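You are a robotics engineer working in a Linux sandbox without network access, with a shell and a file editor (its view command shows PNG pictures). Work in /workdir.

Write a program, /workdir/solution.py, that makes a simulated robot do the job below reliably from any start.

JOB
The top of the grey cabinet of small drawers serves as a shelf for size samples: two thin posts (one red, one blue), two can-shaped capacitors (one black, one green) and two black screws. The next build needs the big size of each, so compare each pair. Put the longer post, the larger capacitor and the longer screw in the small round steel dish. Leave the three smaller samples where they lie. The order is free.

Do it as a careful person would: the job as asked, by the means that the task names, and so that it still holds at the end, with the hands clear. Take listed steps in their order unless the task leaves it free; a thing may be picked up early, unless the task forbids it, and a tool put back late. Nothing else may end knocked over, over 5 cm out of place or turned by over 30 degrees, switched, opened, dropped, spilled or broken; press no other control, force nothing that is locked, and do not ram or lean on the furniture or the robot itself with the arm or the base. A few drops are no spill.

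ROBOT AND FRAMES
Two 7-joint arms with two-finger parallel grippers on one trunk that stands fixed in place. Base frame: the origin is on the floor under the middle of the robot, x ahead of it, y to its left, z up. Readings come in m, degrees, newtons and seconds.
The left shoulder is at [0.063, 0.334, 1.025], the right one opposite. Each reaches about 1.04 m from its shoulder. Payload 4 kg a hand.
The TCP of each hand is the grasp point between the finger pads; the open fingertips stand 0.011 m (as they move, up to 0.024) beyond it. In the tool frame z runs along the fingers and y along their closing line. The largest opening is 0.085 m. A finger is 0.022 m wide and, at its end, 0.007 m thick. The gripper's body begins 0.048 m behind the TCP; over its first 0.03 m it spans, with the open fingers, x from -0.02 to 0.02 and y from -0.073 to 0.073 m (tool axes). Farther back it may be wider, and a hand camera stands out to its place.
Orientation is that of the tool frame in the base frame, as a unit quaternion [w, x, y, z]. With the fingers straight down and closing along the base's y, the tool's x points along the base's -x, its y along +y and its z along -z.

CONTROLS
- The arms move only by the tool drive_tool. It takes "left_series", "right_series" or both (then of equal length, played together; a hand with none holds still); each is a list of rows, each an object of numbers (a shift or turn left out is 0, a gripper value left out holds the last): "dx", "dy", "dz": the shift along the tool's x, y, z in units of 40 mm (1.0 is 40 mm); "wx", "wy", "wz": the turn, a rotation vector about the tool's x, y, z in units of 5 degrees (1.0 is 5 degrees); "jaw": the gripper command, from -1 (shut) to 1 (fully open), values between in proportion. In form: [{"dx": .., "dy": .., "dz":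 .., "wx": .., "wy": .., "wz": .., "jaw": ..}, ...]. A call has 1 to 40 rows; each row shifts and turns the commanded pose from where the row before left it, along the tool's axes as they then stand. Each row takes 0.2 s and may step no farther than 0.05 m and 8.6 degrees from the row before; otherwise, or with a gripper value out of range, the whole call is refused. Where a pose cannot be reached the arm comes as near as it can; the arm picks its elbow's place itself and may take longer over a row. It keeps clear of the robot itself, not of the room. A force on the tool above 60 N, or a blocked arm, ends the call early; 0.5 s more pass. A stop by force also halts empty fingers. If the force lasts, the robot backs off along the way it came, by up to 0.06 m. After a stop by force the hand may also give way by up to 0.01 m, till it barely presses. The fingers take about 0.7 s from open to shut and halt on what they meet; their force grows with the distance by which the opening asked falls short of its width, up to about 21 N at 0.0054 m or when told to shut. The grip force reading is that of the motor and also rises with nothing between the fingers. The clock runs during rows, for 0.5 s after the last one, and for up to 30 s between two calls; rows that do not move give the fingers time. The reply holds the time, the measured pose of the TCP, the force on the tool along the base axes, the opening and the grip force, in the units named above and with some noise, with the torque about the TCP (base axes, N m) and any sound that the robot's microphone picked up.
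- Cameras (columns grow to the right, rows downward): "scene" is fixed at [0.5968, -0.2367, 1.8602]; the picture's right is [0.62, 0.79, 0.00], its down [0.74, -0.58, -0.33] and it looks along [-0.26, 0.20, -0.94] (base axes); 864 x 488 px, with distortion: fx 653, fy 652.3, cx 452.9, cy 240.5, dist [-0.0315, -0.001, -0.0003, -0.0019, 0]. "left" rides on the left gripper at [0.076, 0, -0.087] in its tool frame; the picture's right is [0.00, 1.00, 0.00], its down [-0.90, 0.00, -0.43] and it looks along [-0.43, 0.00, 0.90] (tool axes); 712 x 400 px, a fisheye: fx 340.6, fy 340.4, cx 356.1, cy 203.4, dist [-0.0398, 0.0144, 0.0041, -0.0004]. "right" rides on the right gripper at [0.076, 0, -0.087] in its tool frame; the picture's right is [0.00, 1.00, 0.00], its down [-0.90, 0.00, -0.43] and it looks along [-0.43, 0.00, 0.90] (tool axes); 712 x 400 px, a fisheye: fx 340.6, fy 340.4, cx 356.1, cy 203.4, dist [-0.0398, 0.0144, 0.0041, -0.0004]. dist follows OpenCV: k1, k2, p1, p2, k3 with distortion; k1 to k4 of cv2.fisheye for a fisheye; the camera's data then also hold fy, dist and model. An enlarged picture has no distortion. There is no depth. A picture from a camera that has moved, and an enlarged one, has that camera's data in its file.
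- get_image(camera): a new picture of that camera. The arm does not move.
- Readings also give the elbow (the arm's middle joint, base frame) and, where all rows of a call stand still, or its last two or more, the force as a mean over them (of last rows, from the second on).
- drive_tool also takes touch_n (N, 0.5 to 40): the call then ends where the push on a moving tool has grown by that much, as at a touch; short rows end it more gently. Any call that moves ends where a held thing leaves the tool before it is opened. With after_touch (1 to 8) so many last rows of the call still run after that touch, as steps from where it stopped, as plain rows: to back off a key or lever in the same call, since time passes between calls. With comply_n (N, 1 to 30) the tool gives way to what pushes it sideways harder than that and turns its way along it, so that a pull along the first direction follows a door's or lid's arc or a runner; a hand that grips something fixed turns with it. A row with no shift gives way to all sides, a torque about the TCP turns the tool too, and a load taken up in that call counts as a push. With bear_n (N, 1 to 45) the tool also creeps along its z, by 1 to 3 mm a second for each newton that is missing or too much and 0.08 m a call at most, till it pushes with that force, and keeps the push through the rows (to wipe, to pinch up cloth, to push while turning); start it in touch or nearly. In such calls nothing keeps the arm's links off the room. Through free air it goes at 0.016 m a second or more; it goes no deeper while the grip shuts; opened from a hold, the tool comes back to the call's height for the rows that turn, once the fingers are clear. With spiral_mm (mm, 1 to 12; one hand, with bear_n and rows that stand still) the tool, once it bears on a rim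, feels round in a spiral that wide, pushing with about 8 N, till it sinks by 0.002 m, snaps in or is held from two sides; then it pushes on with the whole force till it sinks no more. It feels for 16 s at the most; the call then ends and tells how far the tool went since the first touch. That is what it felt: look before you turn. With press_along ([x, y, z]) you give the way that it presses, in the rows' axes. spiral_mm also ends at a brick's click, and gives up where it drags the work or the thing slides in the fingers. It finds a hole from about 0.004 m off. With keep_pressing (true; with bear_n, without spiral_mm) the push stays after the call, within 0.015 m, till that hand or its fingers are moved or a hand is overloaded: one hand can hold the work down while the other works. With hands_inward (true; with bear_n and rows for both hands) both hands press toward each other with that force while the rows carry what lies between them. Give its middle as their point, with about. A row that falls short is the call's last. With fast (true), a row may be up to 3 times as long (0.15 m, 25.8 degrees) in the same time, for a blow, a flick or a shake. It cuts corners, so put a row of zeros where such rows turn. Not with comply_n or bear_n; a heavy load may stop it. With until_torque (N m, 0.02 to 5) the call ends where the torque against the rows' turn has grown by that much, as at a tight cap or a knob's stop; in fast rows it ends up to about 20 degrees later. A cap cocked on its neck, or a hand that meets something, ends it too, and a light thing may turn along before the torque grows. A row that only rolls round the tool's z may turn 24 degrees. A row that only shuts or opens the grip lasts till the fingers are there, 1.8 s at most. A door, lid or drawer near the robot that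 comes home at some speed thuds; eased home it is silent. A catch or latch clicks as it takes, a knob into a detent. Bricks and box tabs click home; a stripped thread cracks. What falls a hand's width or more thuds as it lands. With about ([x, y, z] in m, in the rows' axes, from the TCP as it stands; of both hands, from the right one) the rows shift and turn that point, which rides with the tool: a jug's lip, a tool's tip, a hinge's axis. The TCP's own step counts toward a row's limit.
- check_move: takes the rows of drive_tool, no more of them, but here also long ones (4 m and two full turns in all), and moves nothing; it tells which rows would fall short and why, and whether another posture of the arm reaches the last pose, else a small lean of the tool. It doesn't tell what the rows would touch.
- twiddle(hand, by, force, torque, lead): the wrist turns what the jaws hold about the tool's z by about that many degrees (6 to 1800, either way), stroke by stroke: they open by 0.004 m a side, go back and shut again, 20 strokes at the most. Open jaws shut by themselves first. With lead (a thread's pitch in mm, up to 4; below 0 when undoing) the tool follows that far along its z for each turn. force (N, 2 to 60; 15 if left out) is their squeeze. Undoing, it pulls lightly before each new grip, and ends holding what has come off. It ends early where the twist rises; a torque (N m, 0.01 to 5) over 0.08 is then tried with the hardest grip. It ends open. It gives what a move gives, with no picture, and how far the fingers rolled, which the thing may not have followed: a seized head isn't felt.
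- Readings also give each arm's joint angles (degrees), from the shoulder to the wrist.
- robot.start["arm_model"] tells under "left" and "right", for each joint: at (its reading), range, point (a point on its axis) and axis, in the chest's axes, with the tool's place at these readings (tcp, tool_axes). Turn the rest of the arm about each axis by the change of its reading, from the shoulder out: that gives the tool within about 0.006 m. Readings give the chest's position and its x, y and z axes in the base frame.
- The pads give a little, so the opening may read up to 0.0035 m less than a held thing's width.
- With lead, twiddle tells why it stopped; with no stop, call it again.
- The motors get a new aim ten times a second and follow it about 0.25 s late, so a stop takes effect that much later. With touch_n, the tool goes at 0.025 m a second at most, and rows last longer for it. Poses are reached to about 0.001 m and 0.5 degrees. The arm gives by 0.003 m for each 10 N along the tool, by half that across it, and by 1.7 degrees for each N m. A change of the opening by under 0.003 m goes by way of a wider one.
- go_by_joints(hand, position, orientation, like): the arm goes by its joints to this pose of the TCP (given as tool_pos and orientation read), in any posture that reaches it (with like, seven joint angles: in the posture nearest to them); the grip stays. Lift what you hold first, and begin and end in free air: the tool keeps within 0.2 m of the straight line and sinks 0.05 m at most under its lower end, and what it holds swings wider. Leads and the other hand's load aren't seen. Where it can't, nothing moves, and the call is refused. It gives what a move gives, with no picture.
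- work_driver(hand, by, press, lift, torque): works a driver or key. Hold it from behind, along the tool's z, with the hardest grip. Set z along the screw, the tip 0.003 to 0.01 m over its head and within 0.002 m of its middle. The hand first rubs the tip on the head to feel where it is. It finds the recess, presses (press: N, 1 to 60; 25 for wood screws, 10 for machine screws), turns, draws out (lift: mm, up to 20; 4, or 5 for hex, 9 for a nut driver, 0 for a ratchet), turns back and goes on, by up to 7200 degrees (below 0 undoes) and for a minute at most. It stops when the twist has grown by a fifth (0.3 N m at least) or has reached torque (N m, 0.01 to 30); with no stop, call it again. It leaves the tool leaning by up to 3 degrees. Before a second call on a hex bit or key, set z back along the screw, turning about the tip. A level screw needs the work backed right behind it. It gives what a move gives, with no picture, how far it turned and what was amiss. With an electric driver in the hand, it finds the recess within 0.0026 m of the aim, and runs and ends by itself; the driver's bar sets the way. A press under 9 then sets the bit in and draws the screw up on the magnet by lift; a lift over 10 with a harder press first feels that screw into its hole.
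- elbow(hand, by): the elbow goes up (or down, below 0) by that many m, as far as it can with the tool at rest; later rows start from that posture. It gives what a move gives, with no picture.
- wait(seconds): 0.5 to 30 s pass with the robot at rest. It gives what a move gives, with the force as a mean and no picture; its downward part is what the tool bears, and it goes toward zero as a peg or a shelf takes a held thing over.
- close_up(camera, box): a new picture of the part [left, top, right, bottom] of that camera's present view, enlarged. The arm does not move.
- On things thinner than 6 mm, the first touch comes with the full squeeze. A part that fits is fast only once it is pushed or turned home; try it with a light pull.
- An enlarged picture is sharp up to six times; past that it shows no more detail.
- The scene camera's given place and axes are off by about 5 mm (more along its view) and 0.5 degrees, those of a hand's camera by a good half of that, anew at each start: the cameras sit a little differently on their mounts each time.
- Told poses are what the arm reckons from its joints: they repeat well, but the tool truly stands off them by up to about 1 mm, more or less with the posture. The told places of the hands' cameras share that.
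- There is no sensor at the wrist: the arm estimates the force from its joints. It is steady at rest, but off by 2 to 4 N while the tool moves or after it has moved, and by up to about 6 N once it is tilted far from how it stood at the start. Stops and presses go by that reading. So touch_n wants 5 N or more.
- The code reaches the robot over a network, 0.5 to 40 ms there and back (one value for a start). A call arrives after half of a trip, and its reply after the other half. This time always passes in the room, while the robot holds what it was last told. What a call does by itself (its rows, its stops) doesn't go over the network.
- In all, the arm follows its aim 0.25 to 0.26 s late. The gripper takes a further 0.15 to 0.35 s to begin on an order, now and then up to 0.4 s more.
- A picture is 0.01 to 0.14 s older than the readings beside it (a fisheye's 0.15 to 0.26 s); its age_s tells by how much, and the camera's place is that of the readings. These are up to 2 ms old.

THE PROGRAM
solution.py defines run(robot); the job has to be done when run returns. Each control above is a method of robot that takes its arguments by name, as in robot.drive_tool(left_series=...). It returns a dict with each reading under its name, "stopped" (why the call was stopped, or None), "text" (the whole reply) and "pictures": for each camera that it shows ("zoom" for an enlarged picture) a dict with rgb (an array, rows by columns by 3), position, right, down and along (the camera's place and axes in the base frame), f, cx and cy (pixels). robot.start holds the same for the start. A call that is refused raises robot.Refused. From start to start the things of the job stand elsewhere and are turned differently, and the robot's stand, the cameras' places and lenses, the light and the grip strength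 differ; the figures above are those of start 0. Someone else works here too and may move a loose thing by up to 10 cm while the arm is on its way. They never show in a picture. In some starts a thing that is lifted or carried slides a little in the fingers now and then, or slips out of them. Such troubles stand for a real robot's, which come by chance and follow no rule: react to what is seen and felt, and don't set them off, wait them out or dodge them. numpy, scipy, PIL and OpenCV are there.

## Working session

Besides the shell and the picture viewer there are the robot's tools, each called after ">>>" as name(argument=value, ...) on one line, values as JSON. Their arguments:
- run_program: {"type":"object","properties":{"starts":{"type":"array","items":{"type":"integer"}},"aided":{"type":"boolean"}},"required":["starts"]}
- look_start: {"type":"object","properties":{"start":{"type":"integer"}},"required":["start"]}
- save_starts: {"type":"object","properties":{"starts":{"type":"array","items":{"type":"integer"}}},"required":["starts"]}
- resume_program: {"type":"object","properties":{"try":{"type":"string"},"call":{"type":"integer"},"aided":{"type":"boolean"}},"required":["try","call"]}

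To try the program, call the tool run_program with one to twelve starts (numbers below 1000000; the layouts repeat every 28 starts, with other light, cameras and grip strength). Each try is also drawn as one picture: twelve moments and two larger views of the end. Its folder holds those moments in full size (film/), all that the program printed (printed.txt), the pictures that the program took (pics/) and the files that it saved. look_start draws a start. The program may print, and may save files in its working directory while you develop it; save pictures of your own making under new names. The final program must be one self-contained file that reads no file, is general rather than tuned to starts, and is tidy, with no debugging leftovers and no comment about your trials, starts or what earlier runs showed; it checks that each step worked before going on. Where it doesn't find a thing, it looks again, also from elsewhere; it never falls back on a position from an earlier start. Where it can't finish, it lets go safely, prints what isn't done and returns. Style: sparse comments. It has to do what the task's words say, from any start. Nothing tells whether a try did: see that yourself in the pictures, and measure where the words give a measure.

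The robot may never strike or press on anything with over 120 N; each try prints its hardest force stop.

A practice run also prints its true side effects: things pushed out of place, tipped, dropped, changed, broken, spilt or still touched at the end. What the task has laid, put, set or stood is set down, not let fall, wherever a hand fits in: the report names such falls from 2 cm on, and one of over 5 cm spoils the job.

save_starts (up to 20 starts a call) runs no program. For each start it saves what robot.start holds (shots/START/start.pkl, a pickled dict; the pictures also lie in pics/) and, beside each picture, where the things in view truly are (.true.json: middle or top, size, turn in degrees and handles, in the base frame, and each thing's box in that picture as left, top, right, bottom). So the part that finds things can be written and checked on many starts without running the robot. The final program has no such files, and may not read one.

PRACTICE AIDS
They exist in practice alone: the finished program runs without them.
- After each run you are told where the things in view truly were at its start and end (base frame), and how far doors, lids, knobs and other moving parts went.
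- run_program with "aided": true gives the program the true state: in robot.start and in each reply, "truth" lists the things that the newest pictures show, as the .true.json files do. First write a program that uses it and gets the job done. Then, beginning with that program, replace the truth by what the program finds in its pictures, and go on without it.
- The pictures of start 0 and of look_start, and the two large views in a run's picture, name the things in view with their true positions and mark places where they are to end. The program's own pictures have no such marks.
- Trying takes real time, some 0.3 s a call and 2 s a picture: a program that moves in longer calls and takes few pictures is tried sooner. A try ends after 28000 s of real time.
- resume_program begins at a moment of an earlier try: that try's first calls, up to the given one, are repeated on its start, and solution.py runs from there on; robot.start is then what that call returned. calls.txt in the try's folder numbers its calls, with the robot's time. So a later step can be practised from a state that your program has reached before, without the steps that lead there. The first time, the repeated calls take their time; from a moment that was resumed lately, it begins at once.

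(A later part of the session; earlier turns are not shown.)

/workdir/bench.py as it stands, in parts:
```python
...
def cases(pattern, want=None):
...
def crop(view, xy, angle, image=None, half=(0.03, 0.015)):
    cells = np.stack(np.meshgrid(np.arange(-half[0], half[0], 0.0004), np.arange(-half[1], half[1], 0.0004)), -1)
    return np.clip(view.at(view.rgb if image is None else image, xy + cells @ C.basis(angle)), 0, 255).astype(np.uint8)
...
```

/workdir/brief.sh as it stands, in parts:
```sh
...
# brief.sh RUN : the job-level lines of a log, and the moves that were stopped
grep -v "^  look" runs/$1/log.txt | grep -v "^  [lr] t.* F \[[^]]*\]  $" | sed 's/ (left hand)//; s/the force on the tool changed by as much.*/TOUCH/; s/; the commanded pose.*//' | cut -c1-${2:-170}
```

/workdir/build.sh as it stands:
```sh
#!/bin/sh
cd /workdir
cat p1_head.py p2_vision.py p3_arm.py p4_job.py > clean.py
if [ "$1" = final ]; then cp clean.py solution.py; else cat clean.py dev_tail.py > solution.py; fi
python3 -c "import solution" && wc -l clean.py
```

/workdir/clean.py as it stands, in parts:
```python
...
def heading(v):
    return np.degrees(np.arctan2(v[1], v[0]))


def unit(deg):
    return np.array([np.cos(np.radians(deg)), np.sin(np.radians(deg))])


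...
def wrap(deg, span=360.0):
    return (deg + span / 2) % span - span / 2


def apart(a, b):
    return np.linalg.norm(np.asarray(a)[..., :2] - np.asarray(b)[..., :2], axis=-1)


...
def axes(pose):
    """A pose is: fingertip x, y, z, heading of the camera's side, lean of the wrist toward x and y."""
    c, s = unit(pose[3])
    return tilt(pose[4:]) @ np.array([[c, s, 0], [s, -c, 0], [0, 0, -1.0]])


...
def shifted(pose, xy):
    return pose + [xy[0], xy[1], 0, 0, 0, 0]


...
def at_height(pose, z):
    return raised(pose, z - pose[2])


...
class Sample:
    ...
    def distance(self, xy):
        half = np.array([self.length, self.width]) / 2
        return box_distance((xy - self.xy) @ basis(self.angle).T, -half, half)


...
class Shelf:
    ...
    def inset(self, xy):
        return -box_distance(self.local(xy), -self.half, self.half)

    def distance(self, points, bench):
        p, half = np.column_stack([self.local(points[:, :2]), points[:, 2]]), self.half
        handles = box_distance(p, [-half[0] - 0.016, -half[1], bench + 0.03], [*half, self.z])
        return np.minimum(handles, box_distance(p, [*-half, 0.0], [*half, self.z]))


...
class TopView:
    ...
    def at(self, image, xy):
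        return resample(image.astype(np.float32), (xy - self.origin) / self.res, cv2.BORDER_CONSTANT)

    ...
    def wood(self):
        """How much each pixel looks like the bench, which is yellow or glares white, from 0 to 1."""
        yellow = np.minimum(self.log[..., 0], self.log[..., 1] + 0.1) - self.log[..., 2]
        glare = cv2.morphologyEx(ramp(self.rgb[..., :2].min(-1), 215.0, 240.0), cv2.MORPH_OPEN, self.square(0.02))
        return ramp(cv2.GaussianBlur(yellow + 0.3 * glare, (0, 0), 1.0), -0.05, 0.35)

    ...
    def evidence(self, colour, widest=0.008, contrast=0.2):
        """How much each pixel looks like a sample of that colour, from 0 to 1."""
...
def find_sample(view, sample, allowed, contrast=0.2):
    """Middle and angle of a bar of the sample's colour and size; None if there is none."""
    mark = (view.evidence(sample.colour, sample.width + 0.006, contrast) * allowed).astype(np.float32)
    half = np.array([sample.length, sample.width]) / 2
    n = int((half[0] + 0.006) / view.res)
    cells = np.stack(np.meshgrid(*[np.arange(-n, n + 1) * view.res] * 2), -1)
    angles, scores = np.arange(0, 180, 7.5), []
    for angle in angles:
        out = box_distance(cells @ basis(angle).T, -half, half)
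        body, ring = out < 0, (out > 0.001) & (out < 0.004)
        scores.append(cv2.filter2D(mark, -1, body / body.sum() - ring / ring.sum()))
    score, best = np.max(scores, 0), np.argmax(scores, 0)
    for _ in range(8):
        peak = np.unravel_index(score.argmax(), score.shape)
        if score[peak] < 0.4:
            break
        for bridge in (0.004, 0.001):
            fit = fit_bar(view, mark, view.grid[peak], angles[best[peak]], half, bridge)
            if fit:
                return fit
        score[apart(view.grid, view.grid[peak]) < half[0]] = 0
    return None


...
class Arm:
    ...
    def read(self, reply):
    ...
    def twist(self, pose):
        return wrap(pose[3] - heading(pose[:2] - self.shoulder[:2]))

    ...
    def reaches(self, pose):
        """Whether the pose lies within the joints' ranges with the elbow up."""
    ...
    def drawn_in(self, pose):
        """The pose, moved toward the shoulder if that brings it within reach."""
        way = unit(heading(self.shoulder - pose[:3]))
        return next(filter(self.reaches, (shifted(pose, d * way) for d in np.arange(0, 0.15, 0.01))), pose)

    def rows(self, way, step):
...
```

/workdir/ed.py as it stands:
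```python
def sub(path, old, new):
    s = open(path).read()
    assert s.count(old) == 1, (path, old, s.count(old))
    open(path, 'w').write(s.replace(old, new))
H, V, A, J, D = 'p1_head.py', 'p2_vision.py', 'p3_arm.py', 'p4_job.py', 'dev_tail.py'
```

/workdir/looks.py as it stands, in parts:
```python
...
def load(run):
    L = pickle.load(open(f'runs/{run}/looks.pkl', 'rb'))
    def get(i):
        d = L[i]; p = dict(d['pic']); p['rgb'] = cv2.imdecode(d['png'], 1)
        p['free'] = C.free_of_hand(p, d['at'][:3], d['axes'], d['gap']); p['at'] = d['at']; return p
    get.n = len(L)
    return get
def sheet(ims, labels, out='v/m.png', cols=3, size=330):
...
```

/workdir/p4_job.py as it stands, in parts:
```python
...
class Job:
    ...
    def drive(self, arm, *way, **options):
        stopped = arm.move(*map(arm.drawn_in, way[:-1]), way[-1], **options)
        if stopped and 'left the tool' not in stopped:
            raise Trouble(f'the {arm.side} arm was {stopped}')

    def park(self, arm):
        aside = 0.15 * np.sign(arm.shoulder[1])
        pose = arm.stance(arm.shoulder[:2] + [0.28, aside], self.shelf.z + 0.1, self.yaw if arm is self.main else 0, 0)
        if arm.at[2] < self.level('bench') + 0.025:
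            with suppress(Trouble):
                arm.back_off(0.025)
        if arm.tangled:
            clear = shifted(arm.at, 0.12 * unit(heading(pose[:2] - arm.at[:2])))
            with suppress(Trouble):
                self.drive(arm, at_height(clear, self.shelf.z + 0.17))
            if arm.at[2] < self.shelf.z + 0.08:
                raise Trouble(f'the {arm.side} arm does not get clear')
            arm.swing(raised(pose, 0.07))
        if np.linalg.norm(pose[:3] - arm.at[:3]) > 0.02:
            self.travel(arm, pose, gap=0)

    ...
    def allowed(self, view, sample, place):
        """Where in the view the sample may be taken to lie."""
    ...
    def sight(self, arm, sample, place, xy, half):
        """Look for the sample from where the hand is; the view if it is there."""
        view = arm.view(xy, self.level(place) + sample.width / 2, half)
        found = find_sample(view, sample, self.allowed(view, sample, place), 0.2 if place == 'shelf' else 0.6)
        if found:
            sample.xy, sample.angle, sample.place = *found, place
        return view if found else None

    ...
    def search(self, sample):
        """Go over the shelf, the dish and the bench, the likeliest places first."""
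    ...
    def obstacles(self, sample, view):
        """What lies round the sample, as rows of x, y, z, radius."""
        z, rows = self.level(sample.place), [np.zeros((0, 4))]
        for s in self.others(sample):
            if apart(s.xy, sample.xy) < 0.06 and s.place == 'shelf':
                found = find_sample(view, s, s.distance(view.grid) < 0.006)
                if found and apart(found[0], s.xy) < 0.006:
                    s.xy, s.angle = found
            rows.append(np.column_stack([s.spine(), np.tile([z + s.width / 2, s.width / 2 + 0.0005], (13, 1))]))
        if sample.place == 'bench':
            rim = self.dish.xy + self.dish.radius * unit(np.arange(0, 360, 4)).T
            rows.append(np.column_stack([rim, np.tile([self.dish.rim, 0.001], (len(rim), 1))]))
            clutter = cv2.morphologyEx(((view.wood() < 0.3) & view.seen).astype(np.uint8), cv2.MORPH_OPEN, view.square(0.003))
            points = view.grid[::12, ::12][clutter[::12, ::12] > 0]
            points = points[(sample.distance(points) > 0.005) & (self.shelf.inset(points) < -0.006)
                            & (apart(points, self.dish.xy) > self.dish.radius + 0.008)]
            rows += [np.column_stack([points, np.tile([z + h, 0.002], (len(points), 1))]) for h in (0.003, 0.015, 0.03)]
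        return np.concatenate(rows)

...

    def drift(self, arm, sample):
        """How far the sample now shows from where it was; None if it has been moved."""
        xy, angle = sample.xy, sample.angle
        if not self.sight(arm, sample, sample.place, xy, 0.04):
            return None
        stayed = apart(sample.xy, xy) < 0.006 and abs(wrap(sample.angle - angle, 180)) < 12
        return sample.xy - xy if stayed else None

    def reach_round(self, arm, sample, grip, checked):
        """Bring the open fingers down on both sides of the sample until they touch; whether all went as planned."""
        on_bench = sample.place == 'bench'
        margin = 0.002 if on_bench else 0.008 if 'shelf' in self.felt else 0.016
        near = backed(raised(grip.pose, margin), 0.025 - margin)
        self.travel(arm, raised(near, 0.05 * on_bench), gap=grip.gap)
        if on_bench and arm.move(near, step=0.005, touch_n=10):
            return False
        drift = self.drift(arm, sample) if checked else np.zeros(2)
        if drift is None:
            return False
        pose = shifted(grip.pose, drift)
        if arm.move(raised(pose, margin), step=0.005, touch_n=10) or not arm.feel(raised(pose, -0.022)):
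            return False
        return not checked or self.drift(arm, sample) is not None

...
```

View /workdir/v/m.png

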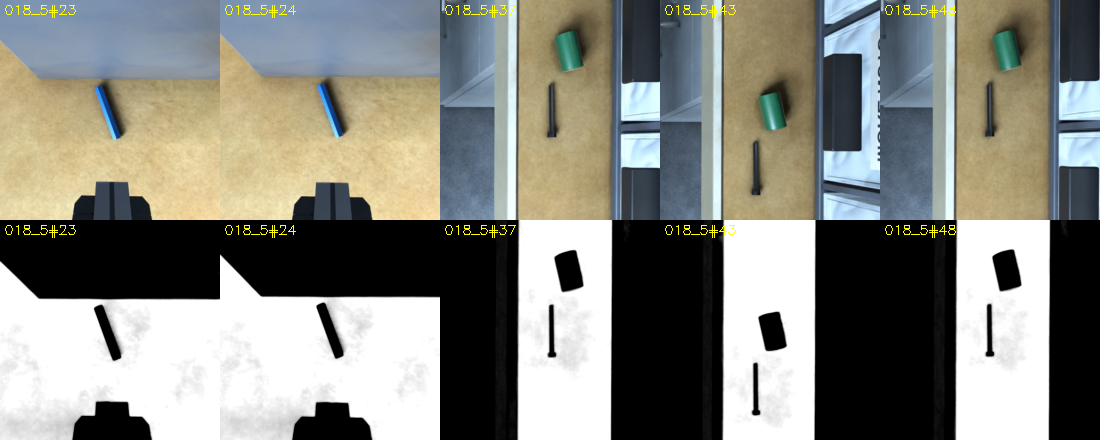

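```bash
cd /workdir && cat > fake.py <<'E'
import pickle, clean as C, numpy as np
class R: start = pickle.load(open('shots/9/start.pkl', 'rb'))
L, Rr = C.Arm(R, 'left'), C.Arm(R, 'right')
def info(arm, pose):
    pose = np.array(pose, float); z = C.axes(pose)[:, 2]; span = pose[:3] - arm.hand * z - arm.shoulder; d = np.linalg.norm(span)
    along = (arm.upper**2 - arm.fore**2 + d * d) / (2 * d); side = C.UP - span * span[2] / d**2
    elbow = span / d * along + side / np.linalg.norm(side) * np.sqrt(max(0, arm.upper**2 - along**2))
    return arm.reaches(pose), round(d, 3), round(arm.twist(pose)), round(np.degrees(np.arccos((span - elbow) @ z / arm.fore))), np.round(arm.drawn_in(pose), 3)
E
python3 - <<'E'
from fake import *
print(L.upper+L.fore, [ (a,b) for a,b in zip(R.start['arm_model']['left']['at'],R.start['arm_model']['left']['range'])])
for p in ([0.488,0.556,1.035,-90,0,25],[0.4879,0.5556,1.1553,-90.5,0,25],[0.3806,0.5025,1.2224,-90,0,25],[0.5786,0.5537,1.1542,-90,0,25],[0.5786,0.5537,1.035,-90,0,25],[0.44,0.47,1.222,-90,0,25]): print(info(L,p))
E
```

```text
0.7351739366025015 [(40.96, [-175.0, 175.0]), (13.56, [-126.0, 126.0]), (2.61, [-175.0, 175.0]), (58.79, [2.0, 145.0]), (-0.64, [-175.0, 175.0]), (107.62, [-117.0, 117.0]), (141.39, [-175.0, 175.0])]
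(np.True_, np.float64(0.64), -118, 101, array([  0.488,   0.556,   1.035, -90.   ,   0.   ,  25.   ]))
(np.False_, np.float64(0.706), -118, 124, array([  0.364,   0.491,   1.155, -90.5  ,   0.   ,  25.   ]))
(np.False_, np.float64(0.668), -118, 126, array([  0.381,   0.502,   1.222, -90.   ,   0.   ,  25.   ]))
(False, np.float64(0.763), -113, 138, array([  0.579,   0.554,   1.154, -90.   ,   0.   ,  25.   ]))
(np.True_, np.float64(0.702), -113, 110, array([  0.579,   0.554,   1.035, -90.   ,   0.   ,  25.   ]))
(np.False_, np.float64(0.684), -110, 125, array([  0.44 ,   0.47 ,   1.222, -90.   ,   0.   ,  25.   ]))
```

```bash
cd /workdir && python3 - <<'E'
from ed import *
sub(A,'''        """The pose, moved toward the shoulder if that brings it within reach."""
        way = unit(heading(self.shoulder - pose[:3]))
        return next(filter(self.reaches, (shifted(pose, d * way) for d in np.arange(0, 0.15, 0.01))), pose)
''','''        """The pose, set upright and moved toward the shoulder as far as it takes to bring it within reach."""
        change = np.array([*(0.12 * unit(heading(self.shoulder - pose[:3]))), 0, 0, *-pose[4:]])
        return next(filter(self.reaches, np.linspace(pose, pose + change, 11)), pose)
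''')
sub(J,'''self.drive(arm, at_height(clear, self.shelf.z + 0.17))''','''self.drive(arm, arm.drawn_in(at_height(clear, self.shelf.z + 0.17)))''')
sub(V,'''for bridge in (0.004, 0.001):''','''for bridge in (0.004, 0.001, 0.016):''')
sub(J,'''            points = points[(sample.distance(points) > 0.005) & (self.shelf.inset(points) < -0.006)
                            & (apart(points, self.dish.xy) > self.dish.radius + 0.008)]
''','''            edge = view.grid[view.seen & (view.wood() > 0.7), 0].min(initial=np.inf) + 0.005   # where the bench ends
            points = points[(sample.distance(points) > 0.005) & (self.shelf.inset(points) < -0.006)
                            & (apart(points, self.dish.xy) > self.dish.radius + 0.008) & (points[:, 0] > edge)]
''')
a=open(J).read(); i=a.index('    def drift(self'); j=a.index('    def reach_round')
a=a[:i]+'''    def drift(self, arm, sample):
        """How far the sample now shows from where it was; None if it has been moved."""
        xy, angle = sample.xy, sample.angle
        view = self.sight(arm, sample, sample.place, xy, 0.04)
        if not view:
            return None
        drift = sample.xy - xy
        if apart(view.eye, xy) > 0.7 * (view.eye[2] - view.z):   # a flat view tells only left from right
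            sideways = unit(arm.at[3] + 90)
            drift = sideways * (drift @ sideways)
        sample.xy = xy + drift
        return drift if np.linalg.norm(drift) < 0.008 and abs(wrap(sample.angle - angle, 180)) < 15 else None

'''+a[j:]
open(J,'w').write(a)
E
./build.sh; python3 - <<'E'
from fake import *
for p in ([0.4879,0.5556,1.1553,-90.5,0,25],[0.3806,0.5025,1.2224,-90,0,25],[0.5786,0.5537,1.1542,-90,0,25],[0.77,0.55,1.222,-90,0,25]): print(info(L,p))
E
cat > dbg.py <<'E'
import bench as B, looks as Lk, clean as C, numpy as np, cv2
ims=[];lab=[];e=[]
for tag,job,v,s,place,old in B.cases('018_start10', lambda s,p,h,o: p=='bench' and h==0.04):
    if len(ims)==0 or s.name!=last: ims.append(v.rgb); e.append(v.evidence(s.colour,s.width+0.006,0.6)); lab.append(tag+str(old))
    last=s.name
    if len(ims)==3: break
for tag,job,v,s,place,old in B.cases('018_start9', lambda s,p,h,o: p=='dish' and o is None):
    ims.append(v.rgb); e.append(v.evidence(s.colour,s.width+0.006,0.6)); lab.append(tag+str(C.find_sample(v,s,job.allowed(v,s,place),0.6) is not None)); break
Lk.sheet(ims+e,lab*2,cols=len(ims),size=260)
E
python3 dbg.py
```

```text
1156 clean.py
(np.False_, np.float64(0.706), -118, 124, array([  0.445,   0.533,   1.155, -90.5  ,   0.   ,  15.   ]))
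(np.False_, np.float64(0.668), -118, 126, array([  0.275,   0.446,   1.222, -90.   ,   0.   ,   0.   ]))
(False, np.float64(0.763), -113, 138, array([  0.501,   0.521,   1.154, -90.   ,   0.   ,   7.5  ]))
(False, np.float64(0.936), -107, 151, array([  0.77 ,   0.55 ,   1.222, -90.   ,   0.   ,  25.   ]))
```

View /workdir/v/m.png

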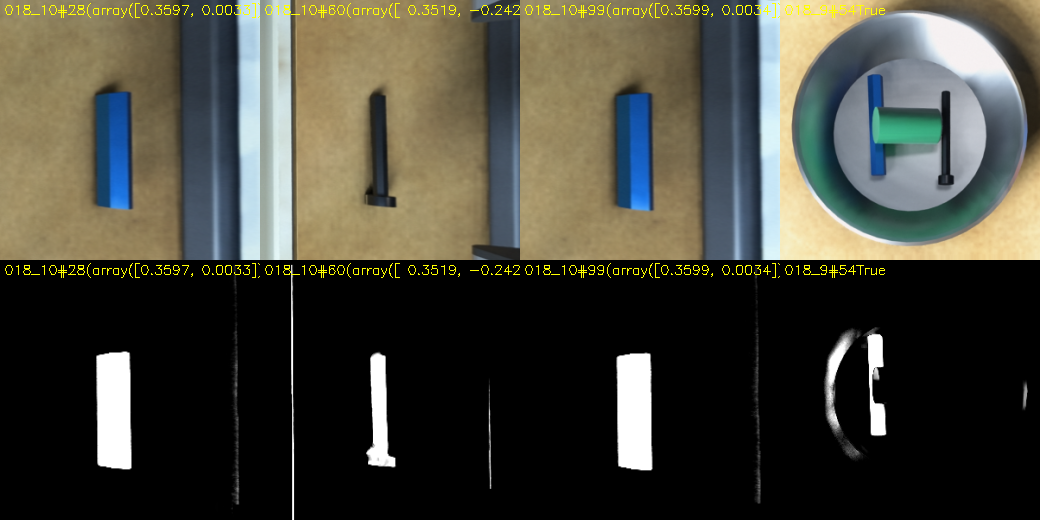

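```bash
cd /workdir && python3 - <<'E'
from ed import *
sub(J,'''            edge = view.grid[view.seen & (view.wood() > 0.7), 0].min(initial=np.inf) + 0.005   # where the bench ends
''','''            edge = np.percentile(view.grid[view.seen & (view.wood() > 0.5)] @ self.across, 2)   # the bench ends here
''')
sub(J,'''& (points[:, 0] > edge)]''','''& (points @ self.across > edge)]''')
E
./build.sh; cat clean.py dev_tail.py drop_tail.py > solution.py; echo "ZONES = ['front', 'dish', 'wall']" >> solution.py
```

```text
1156 clean.py
```

>>> run_program(starts=[10,5,23,17], aided=true)

```text
start 10: the program ran to its end; ended at 70 s after 37 calls; force stops 0; side effects: none; picture: runs/019_start10/film.png
truly, at the start (base frame, m): long standoff middle [0.441, -0.028, 1.053], turned -90.0 degrees; steel parts dish middle [0.489, 0.226, 0.759], turned 164.0 degrees; large capacitor middle [0.442, -0.121, 1.056], turned -90.0 degrees; long screw middle [0.441, -0.224, 1.053], turned -90.0 degrees; small capacitor middle [0.501, -0.177, 1.054], turned -90.0 degrees; short standoff middle [0.501, -0.08, 1.053], turned -90.0 degrees; FERRITES drawer middle [0.464, -0.199, 0.999], slid to 0.0 (shut 0.0, open 0.125); SPACERS drawer middle [0.464, -0.102, 0.999], slid to 0.0 (shut 0.0, open 0.125); landing skid middle [0.41, 0.004, 0.984], turned -91.0 degrees; short screw middle [0.501, -0.273, 1.053], turned -90.0 degrees; SKIDS drawer middle [0.464, -0.005, 0.999], slid to 0.0 (shut 0.0, open 0.125); plug cover middle [0.41, -0.29, 0.985], turned -100.0 degrees; PLUG CAPS drawer middle [0.464, -0.296, 0.999], slid to 0.0 (shut 0.0, open 0.125); WASHERS drawer middle [0.464, -0.199, 0.926], slid to 0.0 (shut 0.0, open 0.125); CAPS 1000 drawer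 middle [0.464, -0.102, 0.926], slid to 0.0 (shut 0.0, open 0.125); CAPS 470 drawer middle [0.464, -0.005, 0.926], slid to 0.0 (shut 0.0, open 0.125)
truly, at the end (base frame, m): long standoff middle [0.557, 0.04, 0.753], turned 79.0 degrees; steel parts dish middle [0.489, 0.226, 0.759], turned 164.0 degrees; large capacitor middle [0.442, -0.121, 1.056], turned -90.0 degrees; long screw middle [0.441, -0.224, 1.053], turned -90.0 degrees; M3 x 30 drawer middle [0.464, -0.005, 0.853], slid to 0.0 (shut 0.0, open 0.125); battery checker middle [0.64, 0.065, 0.761], turned -95.0 degrees; CAPS 470 drawer middle [0.464, -0.005, 0.926], slid to 0.0 (shut 0.0, open 0.125); battery pack middle [0.658, 0.128, 0.766], turned 3.0 degrees; PROP NUTS drawer middle [0.464, -0.005, 0.78], slid to 0.0 (shut 0.0, open 0.125); battery pack middle [0.66, 0.185, 0.764], turned -4.0 degrees; SKIDS drawer middle [0.464, -0.005, 0.999], slid to 0.0 (shut 0.0, open 0.125); flux brush middle [0.625, -0.026, 0.758], turned 88.0 degrees; test lead socket middle [0.713, 0.095, 0.754], turned -90.0 degrees; landing skid middle [0.41, 0.004, 0.984], turned -91.0 degrees; red battery wire middle [0.729, 0.126, 0.758]; black battery wire middle [0.728, 0.137, 0.758]
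truly, parts that move: FERRITES drawer slides from 0 (shut) to 125 (open) mm: 0 at the start, 0 to 0 on the way, 0 at the end; SPACERS drawer slides from 0 (shut) to 125 (open) mm: 0 at the start, 0 to 0 on the way, 0 at the end; SKIDS drawer slides from 0 (shut) to 125 (open) mm: 0 at the start, 0 to 0 on the way, 0 at the end; PLUG CAPS drawer slides from 0 (shut) to 125 (open) mm: 0 at the start, 0 to 0 on the way, 0 at the end; WASHERS drawer slides from 0 (shut) to 125 (open) mm: 0 at the start, 0 to 0 on the way, 0 at the end; CAPS 1000 drawer slides from 0 (shut) to 125 (open) mm: 0 at the start, 0 to 0 on the way, 0 at the end; CAPS 470 drawer slides from 0 (shut) to 125 (open) mm: 0 at the start, 0 to 0 on the way, 0 at the end; GROMMETS drawer slides from 0 (shut) to 125 (open) mm: 0 at the start, 0 to 0 on the way, 0 at the end
post: blue 37 mm against red 21 mm
screw: black 32 mm against black 11 mm
capacitor: green 22 mm against black 14 mm
.py", line 1140, in attempt
    return step(*arguments)
  File "solution.py", line 1224, in _bearings
    if self.pick(arm, s, grip, True): break
       ~~~~~~~~~^^^^^^^^^^^^^^^^^^^^
  File "solution.py", line 1174, in g
    r = f(self, *a, **k)
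  File "solution.py", line 962, in pick
    if not self.reach_round(arm, sample, grip, checked):
           ~~~~~~~~~~~~~~~~^^^^^^^^^^^^^^^^^^^^^^^^^^^^
  File "solution.py", line 948, in reach_round
    near = backed(raised(grip.pose, margin), 0.025 - margin)
                         ^^^^^^^^^
AttributeError: 'NoneType' object has no attribute 'pose'

start 5: the program ran to its end; ended at 517 s after 325 calls; force stops 0; side effects: long screw was dropped, not set down; large capacitor was dropped, not set down; picture: runs/019_start5/film.png
truly, at the start (base frame, m): long standoff middle [0.491, -0.028, 1.053], turned -90.0 degrees; steel parts dish middle [0.453, 0.249, 0.759], turned 174.0 degrees; large capacitor middle [0.492, -0.121, 1.056], turned -90.0 degrees; long screw middle [0.491, -0.224, 1.053], turned -90.0 degrees; small capacitor middle [0.551, -0.177, 1.054], turned -90.0 degrees; ferrite ring middle [0.46, -0.184, 0.983], turned -84.0 degrees; short standoff middle [0.551, -0.08, 1.053], turned -90.0 degrees; SPACERS drawer middle [0.514, -0.102, 0.999], slid to 0.0 (shut 0.0, open 0.125); FERRITES drawer middle [0.514, -0.199, 0.999], slid to 0.0 (shut 0.0, open 0.125); SKIDS drawer middle [0.514, -0.005, 0.999], slid to 0.0 (shut 0.0, open 0.125); short screw middle [0.551, -0.273, 1.053], turned -90.0 degrees; plug cover middle [0.46, -0.29, 0.985], turned -100.0 degrees; PLUG CAPS drawer middle [0.514, -0.296, 0.999], slid to 0.0 (shut 0.0, open 0.125); CAPS 1000 drawer middle [0.514, -0.102, 0.926], slid to 0.0 (shut 0.0, open 0.125); WASHERS drawer middle [0.514, -0.199, 0.926], slid to 0.0 (shut 0.0, open 0.125); CAPS 470 drawer middle [0.514, -0.005, 0.926], slid to 0.0 (shut 0.0, open 0.125)
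truly, at the end (base frame, m): long standoff middle [0.453, 0.228, 0.757], turned -1.0 degrees; steel parts dish middle [0.453, 0.249, 0.759], turned 174.0 degrees; large capacitor middle [0.453, 0.272, 0.76], turned -179.0 degrees; long screw middle [0.555, 0.077, 0.753], turned -1.0 degrees; plug cover middle [0.46, -0.29, 0.985], turned -100.0 degrees; PLUG CAPS drawer middle [0.514, -0.296, 0.999], slid to -0.0 (shut 0.0, open 0.125); short screw middle [0.551, -0.273, 1.053], turned -90.0 degrees; GROMMETS drawer middle [0.514, -0.296, 0.926], slid to 0.0 (shut 0.0, open 0.125); ferrite ring middle [0.46, -0.184, 0.983], turned -84.0 degrees; FERRITES drawer middle [0.514, -0.199, 0.999], slid to -0.0 (shut 0.0, open 0.125); small capacitor middle [0.551, -0.177, 1.054], turned -90.0 degrees; POSTS 35 drawer middle [0.514, -0.296, 0.853], slid to 0.0 (shut 0.0, open 0.125); WASHERS drawer middle [0.514, -0.199, 0.926], slid to 0.0 (shut 0.0, open 0.125)
truly, parts that move: SPACERS drawer slides from 0 (shut) to 125 (open) mm: 0 at the start, 0 to 0 on the way, -0 at the end; FERRITES drawer slides from 0 (shut) to 125 (open) mm: 0 at the start, 0 to 0 on the way, -0 at the end; SKIDS drawer slides from 0 (shut) to 125 (open) mm: 0 at the start, 0 to 0 on the way, 0 at the end; PLUG CAPS drawer slides from 0 (shut) to 125 (open) mm: 0 at the start, 0 to 0 on the way, -0 at the end; CAPS 1000 drawer slides from 0 (shut) to 125 (open) mm: 0 at the start, 0 to 0 on the way, 0 at the end; WASHERS drawer slides from 0 (shut) to 125 (open) mm: 0 at the start, 0 to 0 on the way, 0 at the end; CAPS 470 drawer slides from 0 (shut) to 125 (open) mm: 0 at the start, 0 to 0 on the way, -0 at the end; GROMMETS drawer slides from 0 (shut) to 125 (open) mm: 0 at the start,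 0 to 0 on the way, 0 at the end
post: blue 38 mm against red 21 mm
screw: black 32 mm against black 11 mm
capacitor: green 22 mm against black 14 mm
DROP post front [0.4102, -0.0305] -90
DROP screw wall [0.5556, 0.0763] -2
DROP capacitor dish [0.4192, 0.2997] -123
the screw could not be set down in the dish
the screw could not be set down in the dish
the screw could not be set down in the dish
not done: no bigger screw seen in the dish

start 23: the program ran to its end; ended at 759 s after 437 calls; force stops 0; side effects: large capacitor on the floor; large capacitor was dropped, not set down; long screw was dropped, not set down; long standoff was dropped, not set down; picture: runs/019_start23/film.png
truly, at the start (base frame, m): long standoff middle [0.491, -0.028, 1.053], turned -90.0 degrees; steel parts dish middle [0.549, 0.12, 0.759], turned -105.0 degrees; large capacitor middle [0.492, -0.121, 1.056], turned -90.0 degrees; long screw middle [0.491, -0.224, 1.053], turned -90.0 degrees; ferrite ring middle [0.46, -0.184, 0.983], turned -84.0 degrees; landing skid middle [0.486, 0.013, 0.984], turned -86.0 degrees; small capacitor middle [0.551, -0.177, 1.054], turned -90.0 degrees; SKIDS drawer middle [0.514, -0.005, 0.999], slid to 0.0 (shut 0.0, open 0.125); plug cover middle [0.46, -0.29, 0.985], turned -100.0 degrees; FERRITES drawer middle [0.514, -0.199, 0.999], slid to 0.0 (shut 0.0, open 0.125); short standoff middle [0.551, -0.08, 1.053], turned -90.0 degrees; SPACERS drawer middle [0.514, -0.102, 0.999], slid to 0.0 (shut 0.0, open 0.125); PLUG CAPS drawer middle [0.514, -0.296, 0.999], slid to 0.0 (shut 0.0, open 0.125); CAPS 470 drawer middle [0.514, -0.005, 0.926], slid to 0.0 (shut 0.0, open 0.125); WASHERS drawer middle [0.514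, -0.199, 0.926], slid to 0.0 (shut 0.0, open 0.125); CAPS 1000 drawer middle [0.514, -0.102, 0.926], slid to 0.0 (shut 0.0, open 0.125)
truly, at the end (base frame, m): long standoff middle [0.537, 0.119, 0.757], turned -90.0 degrees; steel parts dish middle [0.549, 0.12, 0.759], turned -105.0 degrees; large capacitor middle [0.211, 2.016, 0.006], turned -5.0 degrees; long screw middle [0.403, -0.221, 0.753], turned -90.0 degrees; plug cover middle [0.46, -0.29, 0.985], turned -100.0 degrees; PLUG CAPS drawer middle [0.514, -0.296, 0.999], slid to 0.0 (shut 0.0, open 0.125); short screw middle [0.551, -0.273, 1.053], turned -90.0 degrees; GROMMETS drawer middle [0.514, -0.296, 0.926], slid to 0.0 (shut 0.0, open 0.125); ferrite ring middle [0.46, -0.184, 0.983], turned -84.0 degrees; FERRITES drawer middle [0.514, -0.199, 0.999], slid to 0.0 (shut 0.0, open 0.125); small capacitor middle [0.551, -0.177, 1.054], turned -90.0 degrees; POSTS 35 drawer middle [0.514, -0.296, 0.853], slid to 0.0 (shut 0.0, open 0.125); WASHERS drawer middle [0.514, -0.199, 0.926], slid to 0.0 (shut 0.0, open 0.125)
truly, parts that move: SKIDS drawer slides from 0 (shut) to 125 (open) mm: 0 at the start, 0 to 0 on the way, 0 at the end; FERRITES drawer slides from 0 (shut) to 125 (open) mm: 0 at the start, 0 to 0 on the way, 0 at the end; SPACERS drawer slides from 0 (shut) to 125 (open) mm: 0 at the start, 0 to 0 on the way, 0 at the end; PLUG CAPS drawer slides from 0 (shut) to 125 (open) mm: 0 at the start, 0 to 0 on the way, 0 at the end; CAPS 470 drawer slides from 0 (shut) to 125 (open) mm: 0 at the start, 0 to 0 on the way, 0 at the end; WASHERS drawer slides from 0 (shut) to 125 (open) mm: 0 at the start, 0 to 0 on the way, 0 at the end; CAPS 1000 drawer slides from 0 (shut) to 125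 (open) mm: 0 at the start, 0 to 0 on the way, 0 at the end; GROMMETS drawer slides from 0 (shut) to 125 (open) mm: 0 at the start, 0 to 0 on the way, 0 at the end
post: blue 38 mm against red 21 mm
screw: black 33 mm against black 11 mm
capacitor: green 22 mm against black 14 mm
DROP post dish [0.5461, 0.1757] -57
DROP screw front [0.4025, -0.2217] -90
DROP capacitor wall [0.5409, 0.0941] 13
the left arm fell short of its aim
the capacitor is not to be seen
the left arm fell short of its aim
the capacitor is not to be seen
the capacitor is not to be seen
not done: no bigger screw, capacitor seen in the dish

start 17: the program ran to its end; ended at 321 s after 179 calls; force stops 0; side effects: long standoff was dropped, not set down; long screw was dropped, not set down; picture: runs/019_start17/film.png
truly, at the start (base frame, m): long standoff middle [0.541, 0.022, 1.053], turned -90.0 degrees; steel parts dish middle [0.461, 0.371, 0.759], turned 72.0 degrees; large capacitor middle [0.542, -0.071, 1.056], turned -90.0 degrees; long screw middle [0.541, -0.174, 1.053], turned -90.0 degrees; ferrite ring middle [0.51, -0.134, 0.983], turned -84.0 degrees; small capacitor middle [0.601, -0.127, 1.054], turned -90.0 degrees; plug cover middle [0.51, -0.24, 0.985], turned -100.0 degrees; FERRITES drawer middle [0.564, -0.149, 0.999], slid to 0.0 (shut 0.0, open 0.125); short screw middle [0.601, -0.223, 1.053], turned -90.0 degrees; short standoff middle [0.601, -0.03, 1.053], turned -90.0 degrees; SPACERS drawer middle [0.564, -0.052, 0.999], slid to 0.0 (shut 0.0, open 0.125); landing skid middle [0.536, 0.063, 0.984], turned -86.0 degrees; plug cover middle [0.536, -0.238, 0.985], turned -80.0 degrees; PLUG CAPS drawer middle [0.564, -0.246, 0.999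], slid to 0.0 (shut 0.0, open 0.125); SKIDS drawer middle [0.564, 0.045, 0.999], slid to 0.0 (shut 0.0, open 0.125); WASHERS drawer middle [0.564, -0.149, 0.926], slid to 0.0 (shut 0.0, open 0.125)
truly, at the end (base frame, m): long standoff middle [0.556, 0.113, 0.753], turned 38.0 degrees; steel parts dish middle [0.461, 0.371, 0.759], turned 72.0 degrees; large capacitor middle [0.523, -0.021, 1.061], turned -108.0 degrees; long screw middle [0.53, 0.122, 0.752], turned 33.0 degrees; plug cover middle [0.51, -0.24, 0.985], turned -100.0 degrees; PLUG CAPS drawer middle [0.564, -0.246, 0.999], slid to 0.0 (shut 0.0, open 0.125); short screw middle [0.601, -0.223, 1.053], turned -90.0 degrees; GROMMETS drawer middle [0.564, -0.246, 0.926], slid to 0.0 (shut 0.0, open 0.125); ferrite ring middle [0.51, -0.134, 0.983], turned -84.0 degrees; FERRITES drawer middle [0.564, -0.149, 0.999], slid to 0.0 (shut 0.0, open 0.125)
truly, parts that move: FERRITES drawer slides from 0 (shut) to 125 (open) mm: 0 at the start, 0 to 0 on the way, 0 at the end; SPACERS drawer slides from 0 (shut) to 125 (open) mm: 0 at the start, 0 to 0 on the way, 0 at the end; PLUG CAPS drawer slides from 0 (shut) to 125 (open) mm: 0 at the start, 0 to 0 on the way, 0 at the end; SKIDS drawer slides from 0 (shut) to 125 (open) mm: 0 at the start, 0 to 0 on the way, 0 at the end; WASHERS drawer slides from 0 (shut) to 125 (open) mm: 0 at the start, 0 to 0 on the way, 0 at the end; CAPS 1000 drawer slides from 0 (shut) to 125 (open) mm: 0 at the start, 0 to 0 on the way, 0 at the end; GROMMETS drawer slides from 0 (shut) to 125 (open) mm: 0 at the start, 0 to 0 on the way, 0 at the end; throttle stick turns from -25 (shut) to 25 (open) degrees: -25 at the start, -25 to -25 on the way, -25 at the end
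post: blue 38 mm against red 21 mm
screw: black 33 mm against black 12 mm
capacitor: green 22 mm against black 14 mm
DROP post wall [0.5511, 0.1269] 21
DROP screw dish [0.5174, 0.34] -102
DROP capacitor front [0.4578, -0.0015] -90
no hand gets at the post
no hand gets at the screw
no hand gets at the capacitor
the left arm fell short of its aim
no hand gets at the post
the left arm fell short of its aim
no hand gets at the post
the left arm fell short of its aim
not done: no bigger post, capacitor seen in the dish
```

```bash
cd /workdir
python3 stats.py 019 | cut -c1-520; echo; f(){ grep -v "^  look" $1 | sed 's/stopped in row//; s/ (left hand)//; s/the force on the tool changed by as much as was asked.*/TOUCH/; s/; the commanded pose is now the//; s/err \[[^]]*\]//; s/\(\.[0-9][0-9][0-9]\)[0-9]*/\1/g; s/\([0-9][0-9]\)\.[0-9]*/\1/g'; }; f runs/019_start10/log.txt | awk '/^plan/{n++} n>=1' | cut -c1-150 | grep -v "^sight.*None" | head -22
```

```text
019_start5 l:pos@s l:scr@s l:cap@s search l:pos@b[yaw-179 w38 room4.0] | search l:scr@b[yaw-91 w32 room4.0] nodish nodish nodish nodish nodish nodish FAIL | search l:cap@b[yaw-51 w22 room4.0] miss l:cap@b[yaw-51 w22 room4.0] miss l:cap@b[yaw-51 w22 room4.0] | l:scr@b[yaw-91 w32 room4.0] nodish nodish nodish nodish nodish nodish FAIL | l:scr@b[yaw-91 w32 room4.0] nodish nodish nodish nodish nodish nodish FAIL | not done: no bigger screw seen in the di
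019_start10 l:pos@s miss search noplan:pos AttributeError: 'NoneType' object has no
019_start17 l:pos@s l:scr@s miss search l:scr@s LOST(0.53 0.13 1.08) l:cap@s miss l:cap@s LOST(0.46 -0.01 1.08) search noplan:pos FAIL | search noplan:scr FAIL | search noplan:cap FAIL | SHORT nodish noplan:pos FAIL | SHORT FAIL | noplan:pos FAIL | SHORT FAIL | not done: no bigger post, capacitor seen
019_start23 l:pos@s miss search l:pos@s l:scr@s l:cap@s search l:pos@b[yaw-75 w6 room4.0] | search l:scr@b[yaw-2 w33 room4.0] SHORT FAIL | search! FAIL | l:scr@b[yaw-1 w33 room4.0] SHORT FAIL | search! FAIL | search! FAIL | not done: no bigger screw, capacitor see

plan [left <post shelf [0.439, -0.031] 90> arr] -> <grip [0.439, -0.039, 1.054, -90, 0.070, 24] w0.006 gap0.026 room0.004>
  l t38 at [0.439, -0.035, 1.079, -90, 0.218, 24]  gap 0.026 F [-0.3, -2.4, -2.3]  
  l t40 at [0.439, -0.024, 1.105, -90, 0.036, 25]  gap 0.026 F [-0.3, -3.7, -0.2]  ['heard: thud']
pick <post shelf [0.439, -0.031] 90> -> False felt {}
  l t42 at [0.44, 0.013, 1.1, -90, 0.036, 25]  gap 0.0 F [-0.8, -2.6, 0.0]  
  l t45 at [0.47, 0.075, 1.155, -90, 0.036, 25]  gap 0.0 F [-0.6, -2.7, -0.5]  
  l t48 at [0.471, -0.044, 1.155, -89, -0.117, 24]  gap 0.0 F [0.0, -2.7, -0.3]  
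  l t51 at [0.471, -0.163, 1.156, -89, 0.027, 25]  gap 0.0 F [-0.6, -3.7, -1.6]  
  l t55 at [0.329, 0.105, 1.035, -90, -0.045, 25]  gap 0.0 F [-1.4, -2.6, 0.5]  
  l t58 at [0.33, -0.044, 1.036, -90, -0.045, 25]  gap 0.0 F [-0.5, -2.8, -0.8]  
  l t62 at [0.38, 0.235, 1.037, -89, 0.273, 24]  gap 0.0 F [-0.6, -2.4, -0.4]  
  l t65 at [0.54, 0.235, 1.037, -89, -0.181, 24]  gap 0.0 F [-1.8, -2.7, -1.4]  
sight [left <post bench [0.553, 0.034] 80> bench [0.540, 0.129] 0.115] -> view
  l t69 at [0.553, 0.078, 0.848, -90, -0.03, 35]  gap 0.0 F [-0.5, -3.3, -1.3]  
sight [left <post bench [0.555, 0.036] 79> bench [0.553, 0.034] 0.070] -> view
search [<post bench [0.555, 0.036] 79>] -> view
plan [left <post bench [0.555, 0.036] 79> arr] -> None
pick [left <post bench [0.555, 0.036] 79> None True] RAISED AttributeError("'NoneType' object has no attribute 'pose'")
cpu 14
```

```bash
cd /workdir && cat > moves.py <<'E'
import re, glob, os, numpy as np, sys
n=0
for d in sorted(glob.glob('runs/0*_start*')):
    if not os.path.exists(d+'/log.txt') or d[5:8] < (sys.argv[1] if len(sys.argv)>1 else '0'): continue
    L=open(d+'/log.txt').read().split('\n'); sv=[l for l in L if l.startswith('survey_shelf') and 'True' in l]
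    if not sv: continue
    n+=1
    c=np.array(eval(re.search(r'xy=array\((\[.*?\])',sv[0])[1]))
    S=[np.array(eval(xy)) for _,xy in re.findall(r'([a-z]+)(\[[^\]]*\])[\d.]+x',sv[0])]
    home=dict(post=S[1],screw=S[3],capacitor=S[5]); done=set()
    for l in L:
        m=re.match(r'pick <(\w+).*-> True',l)
        if m: done.add(m[1])
        m=re.match(r'(?:search|plan) \[(?:\w+ )?<(\w+) (\w+) (\[.*?\]) (-?\d+)>',l)
        if m and m[1] not in done and 'RAISED' not in l:
            p=np.array(eval(m[3]))
            if np.linalg.norm(p-home[m[1]])>0.012:
                print(d[5:],m[1],m[2],'shift',np.round(p-home[m[1]],3),'%.3f'%np.linalg.norm(p-home[m[1]]),'local',np.round(p-c,3),m[4]); done.add(m[1])
print(n,'tries')
E
python3 moves.py; ls runs | grep -c .; f(){ grep -v "^  look" $1 | sed 's/stopped in row//; s/ (left hand)//; s/the force on the tool changed by as much as was asked.*/TOUCH/; s/; the commanded pose is now the//; s/err \[[^]]*\]//; s/\(\.[0-9][0-9][0-9]\)[0-9]*/\1/g; s/\([0-9][0-9]\)\.[0-9]*/\1/g'; }; for r in 23 17; do f runs/019_start$r/log.txt | grep -B3 -A2 -m1 "^move.*RAISED" | cut -c1-200; echo; done;  f runs/019_start5/log.txt | grep -B3 -A7 -m1 "see_dish False" | cut -c1-120; grep -B1 -m1 "see_dish False" runs/019_start5/log.txt | head -1
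```

```text
015_start37 post bench shift [-0.071 -0.032] 0.078 local [-0.1   0.09] 90
017_start36 post shelf shift [ 0.084 -0.002] 0.084 local [0.058 0.12 ] 90
018_start10 capacitor shelf shift [-0.018  0.079] 0.081 local [-0.046  0.11 ] -90
019_start10 post bench shift [0.112 0.064] 0.129 local [0.084 0.186] 79
019_start17 screw shelf shift [ 0.007 -0.074] 0.074 local [-0.022 -0.148] -89
019_start17 capacitor shelf shift [-0.01   0.013] 0.017 local [-0.039  0.043] 87
019_start23 post shelf shift [ 0.084 -0.001] 0.084 local [0.057 0.121] -90
25 tries
42
  l t209 at [0.411, -0.222, 0.758, -1.86, -45, 1.201] err  gap 0.032 F [-2.0, 0.4, -0.3]  
  l t211 at [0.388, -0.221, 0.782, -1.86, -45, 1.201]  gap 0.032 F [-0.9, 0.1, -0.3]  
pick <screw bench [0.403, -0.221] 89> -> True felt {'shelf': 1.051, 'bench': 0.750, 'dish': 0.754}
move [[0.388, -0.220, 0.788, -1.860, -45, 1.200] [0.388, 0.140, 0.788, -1.860, -45, 1.200]] RAISED Trouble('the left arm fell short of its aim')
put_in_dish [<screw bench [0.403, -0.221] 89> <grip [0.410, -0.224, 0.755, -1.790, -44, 1.406] w0.032 gap0.048 room0.004>] RAISED Trouble('the left arm fell short of its aim')
fetch [<screw bench [0.403, -0.221] 89>] RAISED Trouble('the left arm fell short of its aim')

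search [<capacitor bench [0.821, 0.077] 38>] -> view
plan [left <capacitor bench [0.821, 0.077] 38> arr] -> None
fetch [<capacitor bench [0.821, 0.077] 38>] RAISED Trouble('no hand gets at the capacitor')
move [[0.769, 0.123, 1.148, -90, -0.063, 24] [0.342, 0.484, 1.148, -90, 0.0, 0.0] [0.342, 0.484, 1.148, -90, 0.0, 0.0]] RAISED Trouble('the left arm fell short of its aim')
withdraw [] RAISED Trouble('the left arm fell short of its aim')
  l t251 at [0.461, 0.434, 0.85, -89, -0.1, 24]  gap 0.0 F [1.4, -1.6, -1.2] J[-29, 35, 4, 99, -26, 63, 138]  

pick <screw bench [0.555, 0.074] -2> -> True felt {'shelf': 1.051, 'bench': 0.750, 'dish': 0.753}
  l t212 at [0.556, 0.14, 0.791, -91, 0.645, 44]  gap 0.032 F [3.3, 0.0, 2.6]  
  l t214 at [0.454, 0.239, 0.799, -89, 0.062, 45]  gap 0.032 F [3.4, -2.2, 2.7]  
see_dish False [0.453, 0.246]
  l t216 at [0.454, 0.311, 0.852, -90, 0.028, 25]  gap 0.032 F [1.2, 0.8, -0.4]  
see_dish True [0.453, 0.246]
find_dish [] -> None
  l t218 at [0.453, 0.239, 0.798, -89, -0.152, 44]  gap 0.032 F [3.5, -1.0, 2.4]  
see_dish False [0.453, 0.246]
  l t221 at [0.454, 0.311, 0.851, -89, -0.036, 25]  gap 0.032 F [0.9, -3.4, 1.2]  
see_dish True [0.453, 0.246]
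  look #41
```

```bash
cd /workdir
cat > dbg.py <<'E'
import bench as B, looks as Lk, clean as C, numpy as np, cv2
ims=[];lab=[];e=[]
for tag,job,v,s,place,old in B.cases('019_start17', lambda s,p,h,o: p=='shelf' and s.name=='capacitor' and o is None and h>0.05):
    if C.apart(v.grid,[0.523,-0.021]).min()<0.001 and len(ims)<3:
        ims.append(B.crop(v,np.array([0.523,-0.021]),0,half=(0.03,0.03))); e.append(B.crop(v,np.array([0.523,-0.021]),0,255*v.evidence('green'),half=(0.03,0.03))/255.); lab.append(tag)
for tag,job,v,s,place,old in B.cases('019_start5', lambda s,p,h,o: p=='bench' and s.name=='capacitor' and h<0.08):
    if len(ims)<6: ims.append(v.rgb); e.append(v.evidence('green')); lab.append(tag+' '+(str(np.round(old[0],3))+str(old[1]) if old else 'None'))
Lk.sheet(ims+e,lab*2,cols=len(ims),size=210); print(lab)
E
python3 dbg.py
```

```text
['019_17#41', '019_17#42', '019_17#44', '019_5#69 [0.417 0.301]39.0', '019_5#70 [0.418 0.303]42.0', '019_5#71 None']
```

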